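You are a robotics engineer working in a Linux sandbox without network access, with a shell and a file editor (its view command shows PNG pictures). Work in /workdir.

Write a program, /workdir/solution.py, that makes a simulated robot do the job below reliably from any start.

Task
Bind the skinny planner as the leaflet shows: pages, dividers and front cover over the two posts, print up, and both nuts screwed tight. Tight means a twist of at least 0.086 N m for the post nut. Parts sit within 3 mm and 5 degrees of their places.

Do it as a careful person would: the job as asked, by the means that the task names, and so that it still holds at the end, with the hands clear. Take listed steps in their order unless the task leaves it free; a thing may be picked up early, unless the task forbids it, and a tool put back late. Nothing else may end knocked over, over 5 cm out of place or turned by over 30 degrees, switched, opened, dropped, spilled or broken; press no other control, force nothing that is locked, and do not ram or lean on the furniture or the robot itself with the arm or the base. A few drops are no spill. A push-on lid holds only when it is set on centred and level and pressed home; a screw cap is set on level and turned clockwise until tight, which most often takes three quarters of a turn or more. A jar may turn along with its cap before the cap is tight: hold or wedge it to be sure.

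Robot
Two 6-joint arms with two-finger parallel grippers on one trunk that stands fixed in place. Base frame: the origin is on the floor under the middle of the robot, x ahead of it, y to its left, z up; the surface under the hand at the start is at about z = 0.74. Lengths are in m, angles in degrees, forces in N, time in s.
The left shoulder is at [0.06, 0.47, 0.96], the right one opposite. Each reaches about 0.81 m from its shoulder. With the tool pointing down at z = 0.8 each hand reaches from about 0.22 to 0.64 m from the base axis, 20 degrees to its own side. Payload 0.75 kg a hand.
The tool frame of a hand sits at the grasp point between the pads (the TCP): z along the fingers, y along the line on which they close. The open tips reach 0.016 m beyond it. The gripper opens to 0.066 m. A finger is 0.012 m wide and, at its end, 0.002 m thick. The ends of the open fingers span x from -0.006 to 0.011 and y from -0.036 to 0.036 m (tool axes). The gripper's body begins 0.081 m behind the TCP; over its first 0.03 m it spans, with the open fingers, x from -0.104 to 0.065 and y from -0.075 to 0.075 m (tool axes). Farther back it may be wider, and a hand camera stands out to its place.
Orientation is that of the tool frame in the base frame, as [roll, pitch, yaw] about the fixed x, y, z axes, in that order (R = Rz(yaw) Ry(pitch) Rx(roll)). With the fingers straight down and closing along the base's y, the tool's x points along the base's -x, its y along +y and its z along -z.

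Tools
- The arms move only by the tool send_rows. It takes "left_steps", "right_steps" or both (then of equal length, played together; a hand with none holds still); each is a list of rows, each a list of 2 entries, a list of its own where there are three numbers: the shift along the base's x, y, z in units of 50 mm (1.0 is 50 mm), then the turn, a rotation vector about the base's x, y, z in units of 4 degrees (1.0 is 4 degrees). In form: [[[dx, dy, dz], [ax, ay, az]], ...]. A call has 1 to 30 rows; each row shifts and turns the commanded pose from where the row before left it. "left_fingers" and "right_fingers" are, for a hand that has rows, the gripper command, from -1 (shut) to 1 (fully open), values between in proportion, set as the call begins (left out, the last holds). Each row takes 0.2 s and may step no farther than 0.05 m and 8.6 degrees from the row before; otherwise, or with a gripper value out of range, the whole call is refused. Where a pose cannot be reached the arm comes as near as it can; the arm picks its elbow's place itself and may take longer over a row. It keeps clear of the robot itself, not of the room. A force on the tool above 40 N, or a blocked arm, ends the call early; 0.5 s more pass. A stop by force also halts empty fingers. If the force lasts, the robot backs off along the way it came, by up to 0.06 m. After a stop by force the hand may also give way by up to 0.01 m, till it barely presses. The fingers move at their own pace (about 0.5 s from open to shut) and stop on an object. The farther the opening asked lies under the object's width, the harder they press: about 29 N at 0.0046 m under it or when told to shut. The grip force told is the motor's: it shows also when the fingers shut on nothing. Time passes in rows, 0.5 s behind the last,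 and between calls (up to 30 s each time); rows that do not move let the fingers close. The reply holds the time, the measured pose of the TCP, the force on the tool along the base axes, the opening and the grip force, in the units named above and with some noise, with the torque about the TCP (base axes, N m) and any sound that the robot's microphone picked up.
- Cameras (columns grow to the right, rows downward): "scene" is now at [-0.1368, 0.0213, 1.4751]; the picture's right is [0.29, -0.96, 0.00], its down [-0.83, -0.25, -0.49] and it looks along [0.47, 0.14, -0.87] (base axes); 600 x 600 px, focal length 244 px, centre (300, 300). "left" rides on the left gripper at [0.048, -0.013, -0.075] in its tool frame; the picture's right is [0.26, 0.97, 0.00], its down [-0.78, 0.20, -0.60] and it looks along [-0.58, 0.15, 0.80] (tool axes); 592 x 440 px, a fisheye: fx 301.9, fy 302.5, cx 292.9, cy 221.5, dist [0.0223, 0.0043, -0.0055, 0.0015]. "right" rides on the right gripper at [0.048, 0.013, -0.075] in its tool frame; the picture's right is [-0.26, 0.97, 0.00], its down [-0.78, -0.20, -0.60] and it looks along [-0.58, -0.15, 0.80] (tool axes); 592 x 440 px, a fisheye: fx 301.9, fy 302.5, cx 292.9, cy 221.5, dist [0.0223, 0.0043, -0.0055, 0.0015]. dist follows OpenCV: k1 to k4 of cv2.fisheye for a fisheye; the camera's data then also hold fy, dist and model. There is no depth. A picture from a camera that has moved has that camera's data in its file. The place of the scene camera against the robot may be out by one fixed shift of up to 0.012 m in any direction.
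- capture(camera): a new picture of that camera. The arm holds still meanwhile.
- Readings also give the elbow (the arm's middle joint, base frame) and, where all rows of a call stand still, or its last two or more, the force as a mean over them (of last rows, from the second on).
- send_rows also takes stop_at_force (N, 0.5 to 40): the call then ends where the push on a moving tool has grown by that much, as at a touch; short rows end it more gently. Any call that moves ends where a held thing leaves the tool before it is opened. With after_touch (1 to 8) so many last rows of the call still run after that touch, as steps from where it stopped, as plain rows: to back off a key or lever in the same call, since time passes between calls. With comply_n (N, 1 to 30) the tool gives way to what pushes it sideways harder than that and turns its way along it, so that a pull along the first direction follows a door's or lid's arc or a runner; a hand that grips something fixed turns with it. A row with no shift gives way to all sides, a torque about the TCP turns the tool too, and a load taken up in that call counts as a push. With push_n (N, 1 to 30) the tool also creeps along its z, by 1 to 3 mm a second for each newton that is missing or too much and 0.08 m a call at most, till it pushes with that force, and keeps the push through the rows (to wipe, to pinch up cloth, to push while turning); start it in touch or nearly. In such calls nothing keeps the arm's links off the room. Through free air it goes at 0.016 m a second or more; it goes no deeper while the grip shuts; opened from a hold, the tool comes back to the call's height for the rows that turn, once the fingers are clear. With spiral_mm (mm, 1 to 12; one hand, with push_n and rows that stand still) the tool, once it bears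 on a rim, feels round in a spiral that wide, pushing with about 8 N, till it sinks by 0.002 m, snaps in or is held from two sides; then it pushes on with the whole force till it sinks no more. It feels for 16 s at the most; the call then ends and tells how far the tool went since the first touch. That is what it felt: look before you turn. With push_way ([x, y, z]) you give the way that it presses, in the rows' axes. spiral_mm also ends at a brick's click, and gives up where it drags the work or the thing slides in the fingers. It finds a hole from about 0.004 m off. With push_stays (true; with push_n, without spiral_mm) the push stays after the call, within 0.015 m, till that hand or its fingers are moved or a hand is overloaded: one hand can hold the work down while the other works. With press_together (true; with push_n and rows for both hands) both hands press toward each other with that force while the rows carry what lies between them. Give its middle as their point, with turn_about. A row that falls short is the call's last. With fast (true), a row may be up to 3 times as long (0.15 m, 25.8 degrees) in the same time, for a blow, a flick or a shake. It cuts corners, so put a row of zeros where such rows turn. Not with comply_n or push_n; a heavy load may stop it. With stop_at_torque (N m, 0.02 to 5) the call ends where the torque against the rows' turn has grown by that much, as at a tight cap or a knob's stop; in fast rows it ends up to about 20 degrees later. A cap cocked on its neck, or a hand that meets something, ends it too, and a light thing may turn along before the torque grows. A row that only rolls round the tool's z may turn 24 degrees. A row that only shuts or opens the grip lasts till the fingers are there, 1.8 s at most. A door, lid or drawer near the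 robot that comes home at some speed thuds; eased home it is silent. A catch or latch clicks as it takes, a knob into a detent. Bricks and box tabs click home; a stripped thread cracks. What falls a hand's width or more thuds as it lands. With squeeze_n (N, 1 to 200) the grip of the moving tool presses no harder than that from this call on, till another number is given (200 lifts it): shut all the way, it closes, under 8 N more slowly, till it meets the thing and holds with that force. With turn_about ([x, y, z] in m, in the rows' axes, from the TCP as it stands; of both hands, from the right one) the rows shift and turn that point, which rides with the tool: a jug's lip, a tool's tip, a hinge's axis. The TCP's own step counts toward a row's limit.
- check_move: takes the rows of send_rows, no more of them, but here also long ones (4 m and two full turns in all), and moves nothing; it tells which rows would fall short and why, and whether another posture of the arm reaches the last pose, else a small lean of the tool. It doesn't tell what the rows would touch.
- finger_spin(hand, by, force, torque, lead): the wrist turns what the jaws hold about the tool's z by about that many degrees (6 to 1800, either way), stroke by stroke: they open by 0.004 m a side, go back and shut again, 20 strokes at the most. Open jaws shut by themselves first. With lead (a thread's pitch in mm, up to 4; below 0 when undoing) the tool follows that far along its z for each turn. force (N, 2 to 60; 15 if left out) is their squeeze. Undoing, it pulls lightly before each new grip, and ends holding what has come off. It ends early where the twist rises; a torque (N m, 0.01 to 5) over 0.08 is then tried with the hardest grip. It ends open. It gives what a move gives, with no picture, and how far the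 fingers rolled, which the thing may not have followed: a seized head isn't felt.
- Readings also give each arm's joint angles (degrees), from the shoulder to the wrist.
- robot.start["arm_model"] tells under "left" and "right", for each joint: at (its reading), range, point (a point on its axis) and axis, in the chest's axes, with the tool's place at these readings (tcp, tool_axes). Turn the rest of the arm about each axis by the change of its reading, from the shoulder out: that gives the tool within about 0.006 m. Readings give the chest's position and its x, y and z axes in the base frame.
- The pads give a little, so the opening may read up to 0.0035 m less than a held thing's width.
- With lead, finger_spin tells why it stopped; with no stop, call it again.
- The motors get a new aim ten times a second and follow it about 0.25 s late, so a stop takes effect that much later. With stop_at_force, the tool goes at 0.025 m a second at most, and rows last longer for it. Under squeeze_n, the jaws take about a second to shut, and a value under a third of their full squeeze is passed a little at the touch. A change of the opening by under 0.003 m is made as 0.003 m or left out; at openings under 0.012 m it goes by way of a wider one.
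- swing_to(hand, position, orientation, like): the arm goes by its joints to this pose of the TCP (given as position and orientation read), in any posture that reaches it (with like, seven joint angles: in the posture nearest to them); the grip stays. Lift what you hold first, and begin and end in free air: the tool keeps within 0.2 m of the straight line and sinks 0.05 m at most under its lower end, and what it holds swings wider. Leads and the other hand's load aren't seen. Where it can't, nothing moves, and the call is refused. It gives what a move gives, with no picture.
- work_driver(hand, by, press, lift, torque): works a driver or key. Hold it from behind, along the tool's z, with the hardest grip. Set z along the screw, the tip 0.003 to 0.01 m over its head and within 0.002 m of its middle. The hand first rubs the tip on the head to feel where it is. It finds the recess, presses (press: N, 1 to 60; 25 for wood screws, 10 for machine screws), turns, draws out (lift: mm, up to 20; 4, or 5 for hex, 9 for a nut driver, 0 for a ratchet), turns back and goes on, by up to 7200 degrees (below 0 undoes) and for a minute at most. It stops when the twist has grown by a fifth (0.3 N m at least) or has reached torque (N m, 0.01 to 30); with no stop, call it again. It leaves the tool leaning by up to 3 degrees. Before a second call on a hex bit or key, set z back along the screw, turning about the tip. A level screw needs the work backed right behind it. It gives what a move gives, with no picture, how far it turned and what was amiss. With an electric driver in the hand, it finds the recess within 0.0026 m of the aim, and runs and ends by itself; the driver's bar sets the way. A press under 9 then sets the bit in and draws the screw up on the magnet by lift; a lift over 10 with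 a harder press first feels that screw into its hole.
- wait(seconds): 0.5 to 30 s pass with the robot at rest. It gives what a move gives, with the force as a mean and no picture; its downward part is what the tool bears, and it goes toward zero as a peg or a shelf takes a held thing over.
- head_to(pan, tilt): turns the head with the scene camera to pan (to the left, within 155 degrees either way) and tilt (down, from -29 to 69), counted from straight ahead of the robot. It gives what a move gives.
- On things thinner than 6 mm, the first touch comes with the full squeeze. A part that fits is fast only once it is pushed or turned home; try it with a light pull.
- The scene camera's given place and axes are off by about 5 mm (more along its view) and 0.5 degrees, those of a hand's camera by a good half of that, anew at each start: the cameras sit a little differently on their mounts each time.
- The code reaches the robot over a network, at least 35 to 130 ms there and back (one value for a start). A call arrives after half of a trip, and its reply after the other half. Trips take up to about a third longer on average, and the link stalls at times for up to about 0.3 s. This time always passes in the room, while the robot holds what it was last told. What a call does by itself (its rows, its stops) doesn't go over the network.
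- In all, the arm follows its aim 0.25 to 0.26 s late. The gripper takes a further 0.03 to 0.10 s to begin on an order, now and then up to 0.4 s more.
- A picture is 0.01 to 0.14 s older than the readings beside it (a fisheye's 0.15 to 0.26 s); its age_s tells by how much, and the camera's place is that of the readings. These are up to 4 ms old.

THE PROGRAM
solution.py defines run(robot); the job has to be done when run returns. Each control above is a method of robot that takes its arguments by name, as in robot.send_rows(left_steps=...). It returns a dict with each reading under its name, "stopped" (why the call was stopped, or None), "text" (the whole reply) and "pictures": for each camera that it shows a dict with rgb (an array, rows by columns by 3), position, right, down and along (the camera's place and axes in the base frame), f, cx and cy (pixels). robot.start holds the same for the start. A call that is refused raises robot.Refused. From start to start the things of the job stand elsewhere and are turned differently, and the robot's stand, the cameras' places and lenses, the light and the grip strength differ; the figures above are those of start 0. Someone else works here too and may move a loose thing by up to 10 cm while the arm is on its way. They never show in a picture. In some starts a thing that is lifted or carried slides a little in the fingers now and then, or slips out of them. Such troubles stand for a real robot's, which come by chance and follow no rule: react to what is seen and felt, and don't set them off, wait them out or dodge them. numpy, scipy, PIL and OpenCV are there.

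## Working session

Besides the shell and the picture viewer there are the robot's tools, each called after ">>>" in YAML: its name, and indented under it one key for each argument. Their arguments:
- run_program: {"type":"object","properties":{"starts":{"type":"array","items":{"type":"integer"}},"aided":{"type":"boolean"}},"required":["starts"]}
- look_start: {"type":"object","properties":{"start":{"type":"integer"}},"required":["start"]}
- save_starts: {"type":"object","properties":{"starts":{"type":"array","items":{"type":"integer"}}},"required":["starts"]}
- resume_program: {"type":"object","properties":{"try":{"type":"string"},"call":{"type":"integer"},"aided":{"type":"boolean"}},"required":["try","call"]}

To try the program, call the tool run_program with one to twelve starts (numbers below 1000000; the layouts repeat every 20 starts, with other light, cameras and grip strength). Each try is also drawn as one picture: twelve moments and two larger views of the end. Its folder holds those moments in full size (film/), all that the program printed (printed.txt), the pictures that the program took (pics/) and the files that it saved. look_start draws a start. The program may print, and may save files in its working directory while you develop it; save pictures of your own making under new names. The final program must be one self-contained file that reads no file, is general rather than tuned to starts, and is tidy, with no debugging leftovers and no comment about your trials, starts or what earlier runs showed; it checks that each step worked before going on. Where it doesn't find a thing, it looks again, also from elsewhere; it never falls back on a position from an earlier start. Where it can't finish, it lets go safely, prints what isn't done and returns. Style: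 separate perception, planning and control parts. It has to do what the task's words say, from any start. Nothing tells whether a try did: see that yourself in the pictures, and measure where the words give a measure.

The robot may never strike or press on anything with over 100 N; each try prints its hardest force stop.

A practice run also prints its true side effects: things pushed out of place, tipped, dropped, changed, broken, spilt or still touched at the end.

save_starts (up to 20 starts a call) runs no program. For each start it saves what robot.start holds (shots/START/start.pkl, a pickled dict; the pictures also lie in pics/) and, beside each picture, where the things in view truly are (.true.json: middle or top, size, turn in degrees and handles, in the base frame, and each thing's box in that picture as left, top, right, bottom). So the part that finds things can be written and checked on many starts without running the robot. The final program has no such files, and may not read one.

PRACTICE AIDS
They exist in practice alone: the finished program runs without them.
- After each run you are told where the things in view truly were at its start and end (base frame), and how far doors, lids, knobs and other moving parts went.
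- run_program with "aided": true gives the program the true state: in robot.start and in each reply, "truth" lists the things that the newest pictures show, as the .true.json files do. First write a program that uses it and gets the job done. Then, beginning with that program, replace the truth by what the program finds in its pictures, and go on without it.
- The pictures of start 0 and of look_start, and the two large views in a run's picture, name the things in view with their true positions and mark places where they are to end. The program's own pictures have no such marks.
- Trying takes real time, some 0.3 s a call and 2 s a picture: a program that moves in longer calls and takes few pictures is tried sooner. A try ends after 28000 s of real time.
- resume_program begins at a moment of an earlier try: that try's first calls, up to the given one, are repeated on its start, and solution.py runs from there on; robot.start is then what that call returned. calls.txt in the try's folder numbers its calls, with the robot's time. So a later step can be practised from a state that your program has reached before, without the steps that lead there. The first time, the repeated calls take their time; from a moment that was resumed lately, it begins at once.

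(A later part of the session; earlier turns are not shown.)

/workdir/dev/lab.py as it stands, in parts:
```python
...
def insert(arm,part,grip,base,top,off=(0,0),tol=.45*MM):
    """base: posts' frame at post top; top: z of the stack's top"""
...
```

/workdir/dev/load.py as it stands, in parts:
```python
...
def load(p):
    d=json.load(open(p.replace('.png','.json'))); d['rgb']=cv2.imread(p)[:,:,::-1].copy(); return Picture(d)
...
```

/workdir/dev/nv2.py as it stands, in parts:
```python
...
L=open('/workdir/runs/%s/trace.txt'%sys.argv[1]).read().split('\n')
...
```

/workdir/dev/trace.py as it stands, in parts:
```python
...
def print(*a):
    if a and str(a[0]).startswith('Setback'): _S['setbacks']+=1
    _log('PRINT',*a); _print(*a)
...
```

```bash
cd /workdir && cat src/i_find.py && cat dev/trace.py && cat dev/x11.py
```

```text
# ======================================================================================
# Control: finding things with both arms
# ======================================================================================

class Crew:
    """The two arms, of which one works while the other is parked, and what they have seen."""
    OVERVIEW_Z = 1.02
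    SWEEP = [shift(x, y) for x, y in product((0.34, 0.46), (0.25, 0.0, 0.5, -0.25, 0.7))]
    CALIBRATION_VIEWS = [(0, 0, 0.84, 0), (0.02, 0.03, 0.816, 70), (0.02, -0.03, 0.816, -70), (0.03, 0, 0.816, 0)]

    def __init__(self, robot):
        self.robot = robot
        self.arms = [Arm(robot, hand) for hand in ("left", "right")]
        self.scene_gains = white_balance(Picture(robot.start["pictures"]["scene"]))
        self.at_work = list(self.arms)
        self.arm = None
        self.bench = Bench()
        self.lost_at = {}

    def park(self, but=None):
        for arm in [arm for arm in self.at_work if arm is not but]:
            arm.travel(flat_pose(0.27, 0.85 * arm.chain.shoulder[1, 3], 0.97, 0) @ DOWN)
            self.at_work.remove(arm)

    def use(self, arm):
        self.park(but=arm)
        self.arm, self.at_work = arm, [arm]
        return arm

    def look_from(self, view, arm=None):
        """A picture with the tool at a pose, by the nearer arm if none is given; None if it's out of reach."""
        arm = arm or min(self.arms, key=lambda arm: apart(view, arm.chain.shoulder))
        if strain(arm.model, view) == np.inf or not self.use(arm).accepts(lifted(arm.tool), view):
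            return None
        arm.travel(view)
        return arm.look(learn_mount=not arm.model.landmarks)

    def overview(self, centre):
        return self.look_from(flat_pose(max(centre[0, 3] - 0.085, 0.26), centre[1, 3], self.OVERVIEW_Z, 0) @ DOWN)

    def spot(self, picture, part, area):
        """Places where a picture from afar seems to show the part, other than those known."""
        bench = self.bench
        if part is not NUT:
            return spot_sheets(picture, part, bench.usual_height(part), area, PLAUSIBLE, part is not bench.top)
        return [place for place in spot_nuts(picture, bench.usual_height(NUT), area)
                if not bench.is_at_post(place) and all(apart(place, other) > 20 * MM for other in bench.places[NUT])]

    def survey(self, centre):
        """Notes the sheets that lie round a place, their tray and the nut in it."""
        picture, bench, area = self.overview(centre), self.bench, area_round(centre, 0.24)
        if picture is None:
            return
        for part in LEAFLET_ORDER:
            if not bench.places[part] and part not in bench.bound:
                bench.places[part] = spot_sheets(picture, part, bench.usual_height(part), area, SURE)[:1]
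        sheets = [place for part in LEAFLET_ORDER for place in bench.places[part] if apart(place, centre) < 0.2]
        tray = spot_tray(picture, [sheet @ inverse(slot) for sheet, slot in product([centre, *sheets], TRAY_SLOTS)])
        if tray is not None:
            bench.note_tray(tray)
            bench.places[NUT] += [place for place in self.spot(picture, NUT, area)
                                  if bench.ground(place[None, :3, 3], 3 * MM)[0] == TRAY_FLOOR_Z][:1]

    def sight_tray(self, arm, guess):
        """Measures a tray from above the side that faces the planner; gives the best pose known."""
        side = np.sign((inverse(guess) @ self.bench.planner)[1, 3])
        guesses = [guess @ flat_pose(0, 0, 0, yaw * DEG) for yaw in (0, -4, 4)]
        for x, y, yaw in ((0, 0.13, 75), (-0.05, 0.15, 55), (0, 0.19, 90)):
            view = at_height(guess @ flat_pose(x, side * y, 0, -side * yaw * DEG), self.OVERVIEW_Z - 0.03)
            picture = self.look_from(view @ DOWN, arm)
            tray = None if picture is None else spot_tray(picture, guesses)
            if tray is not None:
                self.bench.note_tray(tray)
                return tray
        return guess

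    def learn_from(self, picture, fit, z):
        """Lets the arm learn from a sheet that lies level at a known height; gives the sheet's pose."""
        arm = self.arm
        if not arm.model.landmarks or tilt_of(fit.place) > 1.5 * DEG or abs(fit.place[2, 3] - z) > 3 * MM:
            return fit.place
        landmark = Landmark(levelled(fit.place, z), z)
        arm.model.learn(landmark, arm.angles, fit)
        picture.pose = arm.model.camera(arm.angles)
        return landmark.place

    def measure(self, picture, part, guess):
        """The pose of a part near the guess in a close picture; or None."""
        bench = self.bench
        if part is not NUT:
            fit = sight_sheet(picture, part, guess)
            if fit is None or part is bench.top and (fit.support < SURE or bench.is_on_sheet(fit.place[None, :3, 3])):
                return None
            return self.learn_from(picture, fit, bench.usual_height(part))
        for place in sight_nuts(picture, guess, 0.11):
            if not bench.is_at_post(place):
                z = bench.ground(place[None, :3, 3])[0] + NUT.thickness
                return seen_at_height(picture, place, z) if abs(z - place[2, 3]) < 5 * MM else place
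        return None

    def inspect(self, part, guess):
        picture = self.look_from(flat_pose(max(guess[0, 3] + 0.01, 0.25), guess[1, 3], 0.84, 0) @ DOWN)
        return None if picture is None else self.measure(picture, part, guess)

    def look_round(self, part, centre):
        """Yields the places of a part that an overview hints at and a close look bears out."""
        picture = self.overview(centre)
        for guess in [] if picture is None else self.spot(picture, part, area_round(centre, 0.2))[:2]:
            place = self.inspect(part, guess)
            if place is not None:
                yield place

    def hunt(self, part):
        """Yields the places of a part that may be anywhere, beginning with the head camera's hints."""
        self.park()
        scene = take_picture(self.robot, "scene", self.scene_gains)
        for centre in self.spot(scene, part, WORK_AREA)[:2] + self.SWEEP:
            yield from self.look_round(part, centre)

    def whereabouts(self, part):
        """Yields places of a loose part: near where it was lost, where it was seen, then anywhere."""
        if part in self.lost_at:
            yield from self.look_round(part, self.lost_at.pop(part))
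        known = self.bench.places[part]
        while known:
            place = known.pop(0)
            yield place
            yield from self.look_round(part, place)
        yield from self.hunt(part)

    def find(self, part):
        for place in self.hunt(part):
            return levelled(place, self.bench.usual_height(part))
        raise Setback(f"the {part.name} can't be found")

    def calibrate(self, part):
        """Finds a sheet and learns the errors of the arm next to it from several views; gives its pose."""
        place = self.find(part)
        arm, landmark = self.arm, Landmark(place, place[2, 3])
        for x, y, z, yaw in self.CALIBRATION_VIEWS:
            view = at_height(shift(x, y) @ flat_pose(*landmark.place[:3, 3], yaw * DEG), z) @ DOWN
            if strain(arm.model, view) < np.inf and arm.accepts(view):
                arm.travel(view)
                fit = sight_sheet(arm.look(learn_mount=True), part, landmark.place)
                if fit is not None:
                    arm.model.learn(landmark, arm.angles, fit)
        if len(landmark.sightings) < 2 or arm.model.worst_miss(landmark) > 1.5 * MM:
            arm.model.forget(landmark)
            raise Setback(f"the views of the {part.name} don't agree")
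        return landmark.place
import pickle as _pickle, time as _time, traceback as _tb
cv2.setNumThreads(1)
np.set_printoptions(precision=1,suppress=True,linewidth=220)
class _Abort(BaseException): pass
_CAP_T,_CAP_S=1500,7
_S={'setbacks':0,'t':0.,'pic':0,'depth':0,'call':0,'truth':[]}
_out=None
def _log(*a):
    _out.write('%6.1f c%-4d p%-3d '%(_S['t'],_S['call'],_S['pic'])+'  '*_S['depth']+' '.join(str(x) for x in a)+'\n'); _out.flush()
def _sh(x):
    if isinstance(x,np.ndarray) and x.shape==(4,4):
        if x[2,2]<0: return 'T'+_sh(x@DOWN)
        return '<%.1f %.1f %.1f|%.1f %.1f %.1f>'%(*(x[:3,3]*1e3),*Rotation.from_matrix(x[:3,:3]).as_euler('xyz',degrees=True))
    if isinstance(x,Part): return x.name
    if isinstance(x,Arm): return x.hand
    if isinstance(x,Fit): return 'fit %.2f %s'%(x.support,_sh(x.place))
    if isinstance(x,Leg): return 'leg %.1f %s hold%s %s->%s %s'%(x.cost,x.arm.hand,_sh(x.hold),_sh(x.start),_sh(x.end),'last' if x.onward is None else 'relay')
    if isinstance(x,Stroke): return '.'
    if isinstance(x,Slide): return 'slide %.1f %s %s'%(x.cost,_sh(x.grip),_sh(x.way))
    if isinstance(x,(list,tuple)) and len(x)>6: return '[%d]'%len(x)
    if isinstance(x,(list,tuple)): return '['+', '.join(_sh(y) for y in x)+']'
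    if isinstance(x,(float,np.floating)): return '%.4g'%x
    if isinstance(x,(Picture,Binder,np.ndarray,Landmark)) or callable(x): return '.'
    return str(x)
def _wrap(owner,name,enter=False,extra=None,quiet=False):
    f=owner[name] if isinstance(owner,dict) else getattr(owner,name)
    def g(*a,**k):
        args=' '.join(s for s in map(_sh,a) if s!='.')
        if enter: _log('>',name,args)
        _S['depth']+=enter; t=_time.process_time()
        try: r=f(*a,**k)
        except Exception as e: _S['depth']-=enter; _log('!',name,type(e).__name__,e); raise
        _S['depth']-=enter; t=_time.process_time()-t
        if quiet and not r: return r
        if not enter or r is not None or extra: _log('=',name,'' if enter else args,'->',_sh(r),extra(*a) if extra else '','(%.0fs cpu)'%t if t>2 and not enter else '')
        return r
    if isinstance(owner,dict): owner[name]=g
    else: setattr(owner,name,g)
def _st(b,*a):
    A=b.arm; r=A.reply
    return 'tool%s w%.1f F%s'%(_sh(A.tool),A.opening*1e3,r[A.hand+'_wrist_force'])+(' grip'+_sh(b.load.grip) if b.load else '')
for _n in ('sight_sheet','sight_held','sight_posts','sight_nuts','spot_sheets','spot_nuts','spot_tray','sight_stack'): _wrap(globals(),_n)
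for _n in ('bind_sheet','fit_nut','survey','find','thread_sheet','set_nut','has_nut','screw_down','put_down','wedge_planner','slide_planner','slide_home','overview'): _wrap(Binder,_n,True)
_wrap(Binder,'calibrate',True,lambda b,p:'err %s mount %s miss %.2f'%(b.arm.model.errors[:12]/DEG,b.arm.model.errors[12:15]*1e3,b.arm.model.worst_miss(b.arm.model.landmarks[-1])*1e3))
for _n in ('pick','look_with_load','lower_and_let_go'): _wrap(Binder,_n,False,_st)
for _n in ('choose_leg','choose_slide','sight_tray'): _wrap(Binder,_n)
_wrap(Binder,'note_if_bound',quiet=True)
_fn=Binder.face_nut
def _face_nut(b,post,stroke):
    _S['all']=True
    try: _fn(b,post,stroke)
    finally: _S['all']=False
    _log('= face_nut nut in tool',(inverse(b.arm.tool)@b.nut_place(post))[:3,3]*1e3,'z %.1f'%(b.arm.tool[2,3]*1e3),'planner',_sh(b.bench.planner))
Binder.face_nut=_face_nut
_tn=Binder.turn_nut
def _turn_nut(b,post,stroke):
    A=b.arm; send=A.send; left=b.bench.thread_left[post]; o=[]
    def spy(aims,**k):
        if 'stop_at_torque' in k: o.append('z%.1f w%.1f F%s T%.2f'%(A.tool[2,3]*1e3,A.opening*1e3,A.reply[A.hand+'_wrist_force'],A.reply[A.hand+'_wrist_torque'][2]))
        r=send(aims,**k)
        if 'stop_at_torque' in k: o.append('-> z%.1f w%.1f F%s T%.2f'%(A.tool[2,3]*1e3,A.opening*1e3,A.reply[A.hand+'_wrist_force'],A.reply[A.hand+'_wrist_torque'][2]))
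        return r
    A.send=spy; r='ERR'
    try: r=_tn(b,post,stroke); return r
    finally:
        del A.send
        _log('= turn_nut %d/%d t%.3f p%d %s left %d'%((left-b.bench.thread_left[post])/DEG,stroke.angle/DEG+.01,stroke.torque,stroke.press,{True:'STOP',False:'free'}.get(r,r),b.bench.thread_left[post]/DEG),' '.join(o).replace(', ',' '))
Binder.turn_nut=_turn_nut
_wrap(globals(),'sight_round_post')
_wrap(Arm,'set_on',False,lambda A,goal,p:'err %s'%(difference(A.tool,goal)*[1e3,1e3,1e3,57,57,57]))
_print=print
def print(*a):
    if a and str(a[0]).startswith('Setback'): _S['setbacks']+=1
    _log('PRINT',*a); _print(*a)
def _truth(T):
    out=[]
    for t in T:
        n=t['name']
        if not any(w in n for w in ('cover','block','divider','nut','tray','leaflet')): continue
        same=[u for u in _S['truth'] if u['name']==n]
        u=min(same,key=lambda u:np.linalg.norm(np.subtract(u['centre'],t['centre']))) if same else None
        d=np.linalg.norm(np.subtract(u['centre'],t['centre'])) if u else 9
        if u is None or (n=='post nut' and len(same)<2 and d>.1): _S['truth'].append(dict(t)); new=True
        else:
            new=d>.0025 or abs((u['yaw']-t['yaw']+180)%360-180)>2 or abs(u['tilt']-t['tilt'])>2 or (_S.get('all') and (n=='back cover' or (n=='post nut' and t['centre'][2]>.765)))
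            if new: u.update(t)
        if new: out.append('%s(%d,%d,%d|%d,t%d)'%(''.join(w[:4] for w in n.split()[:2]),*np.round(np.array(t['centre'])*1e3),t['yaw']+90,t['tilt']))
    if out: _log('TRUE',' '.join(out))
class Recorder:
    def __init__(s,robot):
        s._r=robot; s.start=robot.start; s.Refused=robot.Refused; s._f=open('log.pkl','wb'); s._put('start',{},robot.start)
    def _put(s,name,k,r):
        if isinstance(r,dict) and name!='start' and r.get('pictures'):
            r=dict(r,pictures={c:{k_:v for k_,v in p.items() if k_!='rgb'} for c,p in r['pictures'].items()})
        _pickle.dump((name,k,r),s._f); s._f.flush()
    def __getattr__(s,name):
        def call(**k):
            _S['call']+=1
            if _S['t']>_CAP_T or _S['setbacks']>_CAP_S: raise _Abort('cap')
            try: r=getattr(s._r,name)(**k)
            except s.Refused as e: s._put(name,k,'Refused '+str(e)); _log('REFUSED',name,e); raise
            s._put(name,k,r); _S['t']=r.get('time',_S['t']); _S['pic']+=name=='capture'
            if name=='capture': _truth(r.get('truth',[]))
            odd=[l for l in r['text'].split('\n') if not l.startswith(('left','right','chest','head','time','truth','taken','every row','stops so far'))]
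            if odd and 'torque grew' not in odd[0]: _log('NOTE',name,' / '.join(odd)[:260])
            return r
        return call
_run=run
def run(robot):
    global _out
    _out=open('trace.txt','w')
    try: _run(Recorder(robot))
    except _Abort: _log('ABORTED by dev cap'); print('ABORTED by dev cap')
    except Exception: _log(_tb.format_exc()); raise
    _log('end cpu %.0f'%_time.process_time())
# tightening experiment with the full stack
_CAP_T=2300
def _screw_down(b,post):
    left=b.bench.thread_left
    while left[post] > 150*DEG:
        if b.regrip_and_turn(post, replace(RUN_DOWN, angle=min(RUN_DOWN.angle, left[post]-60*DEG))): break
    def S(a,t,p=0,d=7.5,c=False): return Stroke(a*DEG,3*DEG if a<=30 else 5*DEG,t,p,d*MM,bears_on_cover=c)
    V=int(abs(b.robot.start['left_position'][0])*1e4)%2
    if post==1 and V:
        _log('MODE spin')
        b.face_nut(post,S(30,.1))
        r=b.robot.finger_spin(hand=b.arm.hand,by=180,force=30,torque=.1,lead=.7); b.arm.read(r); b.arm.aim,b.arm.bias=b.arm.angles.copy(),np.zeros(6); b.arm.grip(opening_for(NUT))
        b.arm.rise(); b.reach_for_nut(post)
        plan=[('A',[S(30,t) for t in (.09,.3)])]
    else:
        plan=[('A',[S(70,.06)]+[S(30,t) for t in (.06,.09,.12,.3)])]
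    D=('D',[S(30,t,0,9) for t in (.09,.12,.3)]); B=('B',[S(30,t,6,8,True) for t in (.09,.12,.3,.3,.3)])
    plan+=[D,B] if post==0 else [B,D]
    plan+=[('C',[S(30,t) for t in (.09,.3)])]
    for name,strokes in plan:
        _log('MODE',name)
        for s in strokes: b.regrip_and_turn(post,s)
    b.face_nut(post,RUN_DOWN)
Binder.screw_down=_screw_down
_wrap(Arm,'wiggle',False,lambda A:'z%.1f'%(A.tool[2,3]*1e3))
```

```bash
cd /workdir && ls; cat dev/nv2.py; ls -d */ | head; ls runs 2>/dev/null | tail -14; grep -n "NUT\b\|NUT_\|THREAD\|TIP_" src/b_edges.py src/a_head.py src/f_model.py src/c_fit.py src/d_find.py | head -40
```

```text
dev
layouts.txt
m.png
old
pics
runs
shots
solution.py
src
start0
"""nv2.py RUN : stroke table"""
import sys,re
L=open('/workdir/runs/%s/trace.txt'%sys.argv[1]).read().split('\n')
on=False; row=None; bb=None; last=None; face=''
def T(l):
    d={}
    for m in re.finditer(r'(\w+)\((-?\d+),(-?\d+),(-?\d+)\|(-?\d+),t(\d+)\)',l): d.setdefault(m.group(1),[]).append(tuple(map(int,m.groups()[1:])))
    return d
tr={}; skip=len(sys.argv)>2
for l in L:
    if len(l)<20: continue
    t,c,p=l.split()[:3]; b=' '.join(l.split()[3:])
    if '> fit_nut' in l: on=True
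    if b.startswith('TRUE'):
        d=T(b); s=''
        if 'backcove' in d: bb=d['backcove'][0]
        for k in d:
            if 'tray' in k:
                tr.setdefault(k,d[k][0]); s+=' TRAY%+d'%(d[k][0][1]-tr[k][1])
        if not on: continue
        ns=[x for x in d.get('postnut',[]) if 765<x[2]<780]
        if row:
            rel=[(x[3]-bb[3])%360 for x in ns]
            dn='' 
            if last is not None and len(last)==len(rel): dn=' '.join('%+d'%((a-b_+20)%360-20) for a,b_ in zip(last,rel))
            if not(skip and '/270' in row and not s): print(row,'| nut',dn,'b(%d,%d|%d)'%(bb[0],bb[1],bb[3]),s)
            row=None
        if ns: last=[(x[3]-bb[3])%360 for x in ns]
    elif not on: continue
    elif b.startswith('= face_nut'): face=re.search(r'\[(.*?)\]',b).group(1); face=' '.join(face.split()[:2])
    elif b.startswith('= turn_nut'):
        m=re.search(r'turn_nut (\S+) t(\S+) p(\d+) (\w+) left (\S+) z(\S+) w(\S+) F\[\S+ \S+ (\S+)\] T\S+ -> z(\S+) w(\S+) F\[\S+ \S+ (\S+)\] T(\S+)',b)
        if m: g=m.groups(); row='%s [%s] %s t%s p%s %s L%s z%s>%s w%s>%s F%s>%s T%s'%(p,face,g[0],g[1][1:4],g[2],g[3].replace('free','-'),g[4],g[5][1:],g[8][1:],g[6],g[9],g[7],g[10],g[11])
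        else: print(b[:100])
    elif re.match(r'> fit_nut|PRINT|NOTE|MODE|> slide_home|> wedge|= wiggle',b):
        if not b.startswith('> fit_nut') or not skip: print(p,re.sub(r'\|-?0\.0 -?0\.0 ','|',b).replace('PRINT Setback: ','!')[:110])
dev/
old/
pics/
runs/
shots/
src/
start0/
020_start6
020_start7
020_start8
020_start9
021_start301
021_start304
021_start311
021_start312
021_start313
021_start315
021_start316
021_start318
021_start6
021_start8
src/b_edges.py:119:NUT = Part("nut", 10 * MM, [], circle_edges(0, 0, 7.3, count=60, wall=10 * MM), 14.6 * MM, 14.6 * MM)
src/b_edges.py:120:NUT_BORE = circle_edges(0, 0, 2.75, polarity=-1)
src/b_edges.py:121:NUT_FACE = np.vstack([circle_edges(0, 0, 7.2, count=40), circle_edges(0, 0, 2.75, -1, 20)])
src/b_edges.py:122:NUT_SEAT_Z = 0.777
src/b_edges.py:123:THREAD_ANGLE, THREAD_LENGTH = 6 * 360 * DEG, 4.2 * MM
src/b_edges.py:155:TIP_DEPTH = 16 * MM
```

```bash
cd /workdir && python dev/nv2.py 021_start6 1 | cut -c1-170 | tail -32; python - <<'E'
import sys; sys.path.insert(0,'dev')
import pickle
f=open('runs/021_start6/log.pkl','rb'); L=[]
while True:
    try: L.append(pickle.load(f))
    except EOFError: break
for n,k,r in L[::-1]:
    if n=='capture' and 'truth' in r:
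        for t in r['truth']:
            if 'nut' in t['name'] or 'cover' in t['name']: print(t)
        break
E
```

```text
p158 !the planner has left its place by the tray.
p158 > wedge_planner 0
p162 MODE A
p164 [3.3 -1.4] 65/70 t.06 p0 STOP L-412 z86.8>86.5 w14.1>12.7 F0.4>0.7 T-0.10 | nut +1 b(322,147|-19)  TRAY-13
p166 !the planner has left its place by the tray.
p166 > wedge_planner 0
p173 MODE A
p176 [5.1 -0.3] 71/70 t.06 p0 - L-484 z86.9>86.8 w14.1>13.9 F-0.1>0.1 T0.16 | nut +0 b(318,138|-18)  TRAY-19
p180 [4.4 0.1] 30/30 t.06 p0 - L-515 z85.4>85.8 w13.9>13.9 F0.9>-0.4 T0.09 | nut +1 b(316,137|-21) 
p182 !the planner has left its place by the tray.
p182 > wedge_planner 0
p188 MODE A
p189 [3.3 0.9] 30/70 t.06 p0 STOP L-546 z86.6>86.4 w13.9>13.9 F-0.1>0.1 T-0.07 | nut -1 b(318,133|-14) 
p192 [5.1 0.7] 30/30 t.06 p0 - L-576 z85.8>85.6 w13.9>13.9 F-0.3>-0.2 T0.14 | nut +1 b(315,133|-16)  TRAY-22
p193 [2.5 2.7] 29/30 t.09 p0 - L-606 z86.0>86.2 w13.9>13.7 F0.3>0.8 T0.17 | nut +0 b(316,135|-18) 
p196 [4.5 0.2] 30/30 t.12 p0 - L-637 z85.5>86.1 w13.9>13.9 F0.0>0.3 T0.11 | nut +1 b(313,135|-21) 
p201 MODE D
p201 [5. -0.9] 30/30 t.30 p0 - L-668 z87.5>87.9 w13.9>13.9 F-0.2>-0.4 T0.08 | nut +0 b(311,137|-24) 
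p209 [3.8 1.7] 30/30 t.09 p0 - L-698 z85.3>85.4 w13.9>13.9 F-0.2>-0.1 T0.10 | nut +1 b(311,137|-25) 
p212 [4. 0.] 30/30 t.12 p0 - L-728 z85.3>85.4 w13.9>13.9 F0.4>0.4 T0.13 | nut +0 b(310,139|-27) 
p216 MODE B
p216 [4.8 1.7] 30/30 t.30 p0 - L-759 z85.5>85.4 w13.9>14.1 F0.6>-0.5 T0.12 | nut +0 b(309,141|-29) 
p217 [2.4 2.] 7/30 t.09 p6 STOP L-766 z84.5>84.8 w14.1>14.1 F14.9>2.6 T-0.21 | nut +7 b(311,141|-28)  TRAY-25
p220 [4.7 0.1] 30/30 t.12 p6 - L-796 z84.7>84.6 w14.1>13.9 F17.8>16.4 T0.11 | nut +30 b(310,141|-25) 
p223 [4.7 -1.] 30/30 t.30 p6 - L-826 z84.6>84.4 w14.1>14.1 F13.5>13.0 T0.18 | nut +28 b(307,140|-26) 
p226 [4.5 -0.] 30/30 t.30 p6 - L-857 z84.7>84.7 w14.1>13.9 F13.4>13.3 T0.09 | nut +22 b(306,141|-26) 
p229 MODE C
p229 [4.3 -0.1] 30/30 t.30 p6 - L-887 z84.4>84.5 w13.9>13.9 F15.3>12.1 T0.24 | nut +23 b(307,142|-24) 
p232 [4.9 -0.9] 30/30 t.09 p0 - L-918 z87.0>87.1 w13.9>13.9 F0.2>1.0 T0.07 | nut +1 b(302,140|-31)  TRAY-28
p235 [4.6 -1.3] 30/30 t.30 p0 - L-948 z85.8>86.1 w13.9>13.9 F0.2>0.5 T0.10 | nut +0 b(298,142|-35) 
p237 !the planner has left its place by the tray.
p237 PRINT ABORTED by dev cap
{'name': 'back cover', 'centre': [0.298, 0.142, 0.757], 'size': [0.056, 0.117, 0.035], 'yaw': -125.0, 'tilt': 0, 'foot_top_z': [0.74, 0.775]}
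{'name': 'striped front cover', 'centre': [0.297, 0.141, 0.765], 'size': [0.056, 0.117, 0.003], 'yaw': -125.0, 'tilt': 0, 'foot_top_z': [0.764, 0.767]}
{'name': 'post nut', 'centre': [0.28, 0.178, 0.772], 'size': [0.015, 0.015, 0.01], 'yaw': 177.0, 'tilt': 0, 'foot_top_z': [0.767, 0.777]}
{'name': 'post nut', 'centre': [0.263, -0.062, 0.751], 'size': [0.015, 0.015, 0.01], 'yaw': 107.0, 'tilt': 0, 'foot_top_z': [0.746, 0.756]}
{'name': 'cover tray', 'centre': [0.336, -0.047, 0.749], 'size': [0.26, 0.28, 0.018], 'yaw': -91.0, 'tilt': 0, 'foot_top_z': [0.74, 0.758]}
```

```bash
cd /workdir && cat layouts.txt | cut -c1-200 | head -30; cat src/f_model.py | sed -n 1,172p | grep -n "def \|class " ; sed -n 105,181p src/b_edges.py
```

```text
== 0 [0.4291, 0.3023, 0.9967] [0.3349, -0.1109, 1.0422] [16.9, 60.8] [-0.1368  0.0213  1.4751] 244.0 [0.0, 0.0001, 0.9601] [0.06, 0.47, 0.0]
     month page block [0.327, 0.601, 0.76] [0.056, 0.117, 0.005] -92.0
     note page block [0.325, 0.515, 0.76] [0.056, 0.117, 0.005] -92.0
     page tray [0.31, 0.515, 0.749] [0.26, 0.28, 0.018] -92.0
     week page block [0.322, 0.429, 0.76] [0.056, 0.117, 0.005] -92.0
     post nut [0.227, 0.422, 0.751] [0.015, 0.015, 0.01] -62.0
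     back cover [0.342, 0.254, 0.757] [0.056, 0.117, 0.035] -20.0
     planner leaflet [0.645, 0.236, 0.873] [0.42, 0.193, 0.265] -100.0
     orange tab divider [0.358, 0.031, 0.759] [0.056, 0.128, 0.003] -95.0
     post nut [0.241, -0.046, 0.751] [0.015, 0.015, 0.01] 85.0
     cover tray [0.33, -0.053, 0.749] [0.26, 0.28, 0.018] -95.0
     striped front cover [0.345, -0.055, 0.759] [0.056, 0.117, 0.003] -95.0
     teal tab divider [0.344, -0.141, 0.759] [0.056, 0.128, 0.003] -95.0
     folded teal t-shirt [0.53, -0.405, 0.771] [0.189, 0.229, 0.021] -89.0
== 1 [0.4208, 0.2562, 0.9832] [0.3341, -0.1127, 1.0268] [23.8, 47.4] [-0.1249  0.0363  1.4942] 237.1 [-0.0, 0.0002, 0.96] [0.06, 0.47, 0.0]
     month page block [0.398, 0.657, 0.76] [0.056, 0.117, 0.005] -97.0
     page tray [0.372, 0.573, 0.749] [0.26, 0.28, 0.018] -97.0
     note page block [0.387, 0.571, 0.76] [0.056, 0.117, 0.005] -97.0
     post nut [0.286, 0.523, 0.751] [0.015, 0.015, 0.01] -22.0
     week page block [0.377, 0.486, 0.76] [0.056, 0.117, 0.005] -97.0
     planner leaflet [0.686, 0.274, 0.873] [0.42, 0.193, 0.265] -82.0
     back cover [0.439, 0.24, 0.757] [0.056, 0.117, 0.035] 125.0
     orange tab divider [0.376, 0.049, 0.759] [0.056, 0.128, 0.003] -87.0
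     post nut [0.287, -0.033, 0.751] [0.015, 0.015, 0.01] 138.0
     striped front cover [0.375, -0.037, 0.759] [0.056, 0.117, 0.003] -87.0
     cover tray [0.36, -0.038, 0.749] [0.26, 0.28, 0.018] -87.0
     teal tab divider [0.385, -0.123, 0.759] [0.056, 0.128, 0.003] -87.0
     folded teal t-shirt [0.59, -0.351, 0.75] [0.189, 0.229, 0.021] -91.0
     folded teal t-shirt [0.58, -0.355, 0.771] [0.189, 0.229, 0.021] -89.0
== 2 [0.325, 0.1392, 1.0289] [0.3257, -0.1359, 1.0332] [18.3, 57.4] [-0.133   0.0245  1.4796] 252.9 [-0.0002, -0.0, 0.9601] [0.06, 0.47, 0.0]
5:class Chain:
8:    def __init__(self, model, chest):
20:    def forward(self, angles):
31:def solve_angles(forward, goal, near):
45:class Landmark:
52:class ArmModel:
62:    def __init__(self, chain, mount):
68:    def levers(self, angles):
71:    def forward(self, angles):
74:    def tool(self, angles):
77:    def camera_in_tool(self):
80:    def camera(self, angles):
83:    def reach(self, goal):
96:    def leeway(self, angles):
101:    def learn(self, landmark, angles, fit):
109:    def forget(self, landmark):
115:    def worst_miss(self, landmark):
119:    def adjust(self):
141:    def sighting_miss(self, place, angles, fit):
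147:        def felt_at_landmark(motions, centre):
158:def straight_path(model, start, end, pace):
    return Part(name, 3 * MM, [(SHEET, BLACK)] + [(p, colour) for p in patches], np.vstack(edges))


STRIPES = [(-47.07, -38.3), (-30.05, -21.27), (-12.89, -5.58), (22.31, 30.05), (38.3, 47.07)]
BACK_COVER = printed_cover("back cover", [box(-55.9, 55.9, -26.25, 12.25)], CREAM)
LEAFLET_ORDER = [
    page_block("note pages", (145, 168, 186)),
    divider("teal divider", (40, 140, 112), -13),
    page_block("week pages", WHITE),
    divider("orange divider", (215, 112, 34), 13),
    page_block("month pages", (212, 140, 146)),
    printed_cover("front cover", [box(*stripe, -26.25, 12.15) for stripe in STRIPES], WHITE),
]

NUT = Part("nut", 10 * MM, [], circle_edges(0, 0, 7.3, count=60, wall=10 * MM), 14.6 * MM, 14.6 * MM)
NUT_BORE = circle_edges(0, 0, 2.75, polarity=-1)
NUT_FACE = np.vstack([circle_edges(0, 0, 7.2, count=40), circle_edges(0, 0, 2.75, -1, 20)])
NUT_SEAT_Z = 0.777
THREAD_ANGLE, THREAD_LENGTH = 6 * 360 * DEG, 4.2 * MM

# A tray's frame is turned like the sheets in its slots. Its floor, rims and rails are boxes,
# given by their middle, length and width in millimetres and by the height of their top.
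TRAY_EDGES = outline_edges(box(-136, 136, -126, 126), polarity=-1, trim=5, pitch=5)
TRAY_SIDE = 130 * MM
TRAY_SLOTS = [shift(15 * MM, y * MM) for y in (-86, 0, 86)]
TRAY_BOXES = ([(0, 0, 280, 260, TRAY_FLOOR_Z)]
              + [(x, 0, 4, 260, TRAY_RIM_Z) for x in (-138, 138)]
              + [(0, y, 280, 4, TRAY_RIM_Z) for y in (-128, 128)]
              + [(x, 0, 9, 234, RAIL_Z) for x in (-25, 55)])


def post_edges(post, eye):
    """The outline of a post's chamfered top as seen from `eye`, in a frame level with that top."""
    radius, top_radius, chamfer = 2.55, 1.6, 1.8
    away = (post - eye)[:2] / eye[2]
    bearing = np.arctan2(away[1], away[0])
    edges = []
    for angle in bearing + np.linspace(-80, 80, 13) * DEG:
        out = np.array([np.cos(angle), np.sin(angle), 0])
        shoulder_shows = radius - chamfer * (away @ out[:2]) > top_radius
        point = out * radius - [0, 0, chamfer] if shoulder_shows else out * top_radius
        edges.append([*(post + point * MM), -out[1], out[0], 0, *out, 0, 0])
    for angle in bearing + np.array([-90, 90]) * DEG:
        out = np.array([np.cos(angle), np.sin(angle), 0])
        edges += [[*(post + (out * radius - [0, 0, depth]) * MM), 0, 0, 1, *out, 0, 0]
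                  for depth in np.linspace(chamfer, 7, 6)]
    return np.array(edges)


DOWN = pose(np.diag([-1.0, 1.0, -1.0]))
TIP_DEPTH = 16 * MM
FULL_OPENING = 66 * MM
HAND_BODY = np.c_[box(-104, 65, -75, 75), [-81] * 4] * MM
# The outline of a finger's end, in millimetres in the tool frame, from its pad outwards.
FINGER_INNER = [(-15.75, 3.87, -24), (-1.57, 0, 16), (7.6, 0, 16)]
FINGER_OUTER = [(8.2, 2.19, 16), (12.3, 10.54, -4)]


def finger_corners(opening, side):
    return (np.array(FINGER_INNER + FINGER_OUTER) + [0, opening / MM / 2, 0]) * [1, side, 1]


def finger_ends(opening):
    """The corners of both fingers' ends, in the tool frame."""
    return np.vstack([finger_corners(opening, side)[1:4] for side in (1, -1)]) * MM


def finger_edges(opening):
    edges = []
    for side in (1, -1):
        up_inside, far, near, outside, up_outside = finger_corners(opening, side)
        edges += [line_edges(far, near, (0, -side, 0), -1, trim=1, pitch=0.7),
                  line_edges(far, up_inside, (-1, 0, 0), -1, trim=3),
                  line_edges(outside, up_outside, (1, 0, 0), -1, trim=2, pitch=1)]
    return np.vstack(edges)
```

```bash
cd /workdir && cat src/e_sight.py
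```

```text
WORK_AREA = (0.12, 0.62, -0.45, 0.85)
FARTHEST_X = 0.56
SHEET_SPREAD = [5 * MM] * 3 + [2 * DEG] * 3
SHEET_REACHES = (12, 8, 5, 3, 2, 2)
SURE, PLAUSIBLE = 0.8, 0.55


def area_round(place, reach):
    x, y = place[:2, 3]
    return x - reach, x + reach, y - reach, y + reach


def seen_at_height(picture, place, z):
    """The pose slid along its line of sight to the height z."""
    sight = (place - picture.pose)[:3, 3]
    return shift(*sight * (z - place[2, 3]) / sight[2]) @ place


def white_balance(picture):
    """The gains for red, green and blue that give the table its own hue in a view from afar."""
    image, shown = top_view(picture, TABLE_Z, WORK_AREA, 5 * MM)
    colours, table = image[shown], np.array(TABLE_COLOUR, float)
    for width in (0.5, 0.3, 0.15, 0.1, 0.1):
        distances = np.linalg.norm((contrast_features(colours) - contrast_features(table)) * [0.4, 1, 1], axis=1)
        table = np.average(colours, 0, np.exp(-0.5 * (distances / width) ** 2) + 1e-9)
    gains = TABLE_COLOUR / table
    return np.clip(gains / gains.mean(), 0.75, 1.3)


def colour_misses(picture, colour):
    """How far a seen colour is from each sheet's own, under the exposure and glare that suit it best."""
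    exposures, glares = np.array(list(product(np.geomspace(0.4, 2.5, 40), (0, 20, 40)))).T
    own = np.array([sheet.colour for sheet in LEAFLET_ORDER])[:, None]
    shades = contrast_features(np.minimum((own + glares[:, None]) * exposures[:, None], picture.ceiling))
    misses = np.linalg.norm(shades - contrast_features(colour), axis=2)
    return np.hypot(misses, 0.2 * np.log(exposures)).min(1)


def has_colour(picture, part, place):
    """Whether both halves of a plain sheet are about as near its colour as to another sheet's."""
    for side in (-1, 1) if part.is_plain else ():
        grid = [(x, side * y, 0) for x, y in product(range(-52, 53, 4), (10, 16, 22))]
        pixels = picture.pixels_of(carry(place, np.array([grid]) * MM))
        colours = picture.sample(pixels)[picture.shows(pixels)]
        if len(colours) > 10:
            darker = colours[colours.sum(1) <= np.percentile(colours.sum(1), 70)]
            misses = colour_misses(picture, np.median(darker, 0))
            if misses[LEAFLET_ORDER.index(part)] > 1.3 * misses.min():
                return False
    return True


def both_ends(*places):
    return [place @ end for place, end in product(places, ENDS)]


def sheet_candidates(picture, part, z, area, pitch, count):
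    """Likely level poses of a sheet, best first; each may be turned end for end."""
    yaws = np.arange(0, 180 if part.is_plain else 360, 10) * DEG
    places = search(picture, part, z, area, pitch, yaws, 12)
    return [place for place in places if has_colour(picture, part, place)][:count]


def fit_lying(picture, part, place, spread, reaches):
    """Fits a sheet either way round. A poor fit may have caught some of the edges alone, so it's slid about."""
    fit = best_fit(picture, part.edges, both_ends(place), spread, reaches)
    across = [] if part.is_plain else [shift(y=y * MM) for y in (-14, 14, 40)]
    for slides in (across, [shift(x * MM) for x in range(-27, 28, 9)]):
        if slides and fit.support < SURE:
            slid = best_fit(picture, part.edges, both_ends(*[fit.place @ slide for slide in slides]), spread, reaches)
            fit = max(fit, slid, key=lambda fit: fit.support)
    return fit


def could_lie(part, place):
    """Whether a sheet's lowest corner is somewhere between the table and the posts' ends."""
    return TABLE_Z - 10 * MM < part.underside(place)[:, 2].min() < POST_TOP_Z + 10 * MM


def fit_leaning(picture, part, place, reaches):
    """Fits a sheet that looks as if it lay about there, but may lean and lie higher or lower."""
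    leans = [tipped(x * DEG, y * DEG) for x, y in product((-34, -17, 0, 17, 34), (-12, 0, 12))]
    starts = [seen_at_height(picture, place, z) @ lean for lean, z in product(leans, (0.746, 0.758, 0.770, 0.782))]
    for survivors in (6, 1):
        fits = [fit_edges(picture, part.edges, start, [6 * MM] * 3 + [8 * DEG] * 3, reaches) for start in starts]
        fits = sorted(fits, key=lambda fit: (not could_lie(part, fit.place), -fit.support))[:survivors]
        starts = both_ends(*[fit.place @ shift(x * MM) for fit in fits for x in (-8, 0, 8)])
    return fits[0]


def spot_sheets(picture, part, z, area, enough, may_lean=False):
    """Where a picture taken from afar shows the sheet, likeliest first."""
    spread, reaches = [8 * MM, 8 * MM, 5 * MM, 1 * DEG, 1 * DEG, 5 * DEG], (5, 3, 2, 2)
    candidates = sheet_candidates(picture, part, z, area, 3 * MM, 4)
    fits = [fit_lying(picture, part, place, spread, reaches) for place in candidates]
    if may_lean and all(fit.support < SURE for fit in fits):
        fits += [fit_leaning(picture, part, place, reaches) for place in candidates[:2]]
    places = []
    for fit in sorted(fits, key=lambda fit: -fit.support):
        place = levelled(seen_at_height(picture, fit.place, z))
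        if fit.support > enough and place[0, 3] < FARTHEST_X and all(apart(place, p) > 20 * MM for p in places):
            places.append(place)
    return places


def sight_sheet(picture, part, guess):
    """Measures a sheet that lies near the guess in a close picture, level or leaning; or None."""
    def measured(place):
        return fit_lying(picture, part, place, SHEET_SPREAD, SHEET_REACHES)

    def attempts():
        yield measured(guess)
        candidates = sheet_candidates(picture, part, guess[2, 3], area_round(guess, 0.17), 2.5 * MM, 3)
        yield from map(measured, candidates)
        leaning = (fit_leaning(picture, part, place, SHEET_REACHES) for place in candidates[:2])
        yield from (fit for fit in leaning if fit.support > SURE)

    fits = []
    for fit in attempts():
        if fit.support > PLAUSIBLE and could_lie(part, fit.place) and has_colour(picture, part, fit.place):
            fits.append(fit)
            if fit.support > SURE:
                break
    return measured(max(fits, key=lambda fit: fit.support).place) if fits else None


def fit_level(picture, edges, places):
    """Fits something that is known to lie level and at the height of the places."""
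    spread = [3 * MM, 3 * MM, 0.5 * MM, 0.3 * DEG, 0.3 * DEG, 3 * DEG]
    starts = [shift(x * MM, y * MM) @ place for place in places for x, y in product((0, -2, 2, -4, 4), repeat=2)]
    return best_fit(picture, edges, starts, spread, (4, 3, 2, 2))


def sight_stack(picture, top, known):
    """Measures the top sheet of the planner, which may have been slid since it was known; or None."""
    fit = fit_level(picture, top.edges, [known])
    if fit.support < SURE:
        spread = [6 * MM, 6 * MM, 0.7 * MM, 0.4 * DEG, 0.4 * DEG, 4 * DEG]
        for place in [known, *sheet_candidates(picture, top, known[2, 3], area_round(known, 0.17), 2.5 * MM, 4)]:
            place = levelled(fit_lying(picture, top, place, spread, SHEET_REACHES).place, known[2, 3])
            moved = fit_level(picture, top.edges, [place])
            is_likely = moved.support > SURE or is_near(place, known, 30 * MM, 20 * DEG)
            is_end_for_end = is_near(place @ ENDS[1], known, 8 * MM, 8 * DEG)
            if is_likely and not is_end_for_end and moved.support > fit.support + 0.1:
                fit = moved
    return fit if fit.support > PLAUSIBLE else None


def sight_round_post(picture, top, known, post):
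    """Measures the planner from close by a post, about which it may have swung; or None."""
    edges = top.edges[np.linalg.norm(top.edges[:, POINT] - post, axis=1) < 60 * MM]
    swings = [known @ shift(*post) @ flat_pose(0, 0, 0, yaw * DEG) @ shift(*-post) for yaw in (0, -5, -10, 5, -20)]
    for places in (swings[:1], swings[1:]):
        fit = fit_level(picture, edges, places)
        if fit.support > SURE:
            return fit
    return None


def sight_held(picture, part, guess):
    """Measures a part in the fingers, where it may have slid since it was at the guess; or None."""
    if part is NUT:
        slides = [shift(z=z * MM) for z in (-2, -4, -6)]
        spread, reaches, enough = [1 * MM, 1 * MM, 0.5 * MM, 1e-3, 1e-3, 1e-4], (6, 4, 3, 2, 2), 0.3
    else:
        leans = [tipped(x * DEG, y * DEG) for x, y in ((0, 0), (0, -7), (0, 7), (-9, 0), (9, 0))]
        slides = [shift(x * MM, 0, z * MM) @ lean for x, z, lean in product((-7, 0, 7), (0, -6), leans)]
        spread, reaches, enough = [3 * MM] * 3 + [3 * DEG] * 3, SHEET_REACHES, PLAUSIBLE
    fit = fit_edges(picture, part.edges, guess, spread, reaches)
    if fit.support < SURE:
        slid = best_fit(picture, part.edges, [guess @ slide for slide in slides], spread, reaches)
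        fit = slid if slid.support > fit.support + 0.05 else fit
    return fit if fit.support > enough else None


def sight_posts(picture, top, posts):
    """Measures posts that stand in the holes of the top sheet; the fit is level with their ends."""
    eye = carry(inverse(top), picture.pose[:3, 3])
    edges = np.vstack([post_edges(post, eye) for post in posts])
    starts = [top @ shift(x * MM, y * MM) for x, y in ((0, 0), (0.6, 0), (-0.6, 0), (0, 0.6), (0, -0.6))]
    spread = [1 * MM, 1 * MM, 0.05 * MM, 1e-4, 1e-4, 1 * DEG if len(posts) > 1 else 1e-4]
    return best_fit(picture, edges, starts, spread, (3, 2, 2))


def nut_candidates(picture, z, area, pitch, count, sides):
    """Level poses of spots that are yellower than what lies round them, best first.

    Of twelve sides, the given number with the least contrast count.
    """
    image, shown = top_view(picture, z, area, pitch)
    image = np.maximum(image, 0) + 10
    brass = np.log(image[..., 0] / image[..., 2])
    x, y = np.meshgrid(*[np.arange(-int(15 * MM / pitch), int(15 * MM / pitch) + 1) * pitch / MM] * 2)
    radius, sector = np.hypot(x, y), np.floor(np.arctan2(y, x) / (30 * DEG)) % 12
    contrasts = []
    for k in range(12):
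        ring, outside = ((sector == k) & (low < radius) & (radius < high) for low, high in ((2.5, 6.5), (10, 15)))
        contrasts.append(under(brass, (ring / ring.sum() - outside / outside.sum()).astype(np.float32)))
    scores = np.sort(contrasts, 0)[:sides].mean(0) * cv2.erode(shown.astype(np.uint8), (radius < 5).astype(np.uint8))
    return [flat_pose(x, y, z, 0) for row, column, x, y in peaks(scores, area, pitch, 15 * MM, count)
            if scores[row, column] > 0.25]


def spot_nuts(picture, z, area):
    """Where a picture taken from afar shows nuts, likeliest first."""
    return [place for place in nut_candidates(picture, z, area, 1.2 * MM, 6, 2) if place[0, 3] < FARTHEST_X]


def sight_nuts(picture, guess, reach):
    """Measures the upright nuts within `reach` of the guess in a close picture, nearest first."""
    edges, z = np.vstack([NUT.edges, NUT_BORE]), guess[2, 3]
    fits = [best_fit(picture, edges, [seen_at_height(picture, place, z + rise * MM) for rise in (0, -7, 7)],
                     [3 * MM] * 3 + [1e-3, 1e-3, 1e-4], (6, 4, 3, 2, 2))
            for place in nut_candidates(picture, z, area_round(guess, reach + 15 * MM), 0.6 * MM, 5, 6)]
    places = [flat_pose(*fit.place[:3, 3], yaw_of(guess)) for fit in fits if fit.support > PLAUSIBLE]
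    return sorted(places, key=lambda place: apart(place, guess))


def shows_nut(picture, place):
    """Whether the top face of a nut at this place would have the colour or the glint of brass."""
    pixels = picture.pixels_of(carry(place, [circle_edges(0, 0, 5, count=24)[:, POINT]]))
    red, _, blue = np.maximum(picture.sample(pixels)[picture.shows(pixels)], 0).T
    brass = np.maximum(np.log((red + 10) / (blue + 10)), (red - 130) / 100)
    return len(brass) > 6 and np.percentile(brass, 30) > 0.7


def sight_nut_face(picture, guess):
    """The pose of a nut's top face that is close to the guess; the guess where the picture doesn't tell."""
    starts = [guess @ shift(x * MM, y * MM) for x, y in ((0, 0), (1, 0), (-1, 0), (0, 1), (0, -1))]
    fit = best_fit(picture, NUT_FACE, starts, [1 * MM] * 3 + [1e-4] * 3, (4, 3, 2, 2))
    return seen_at_height(picture, fit.place, guess[2, 3]) if fit.support > 0.5 else guess


def spot_tray(picture, guesses):
    """The pose of a tray that lies near one of the guesses; or None. It's slid about till all sides fit."""
    spread, reaches = [5 * MM, 5 * MM, 1 * MM, 0.3 * DEG, 0.3 * DEG, 3 * DEG], (8, 5, 3, 2)
    fit = best_fit(picture, TRAY_EDGES, [at_height(guess, TRAY_RIM_Z) for guess in guesses], spread, reaches)
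    for x, y in ((0, 1), (1, 0), (0, 1)):
        slid = [levelled(fit.place @ shift(x * way, y * way), TRAY_RIM_Z) for way in np.arange(-56, 57, 7) * MM]
        fit = best_fit(picture, TRAY_EDGES, slid, spread, reaches)
    return levelled(fit.place, TRAY_RIM_Z) if fit.support > 0.7 else None
```

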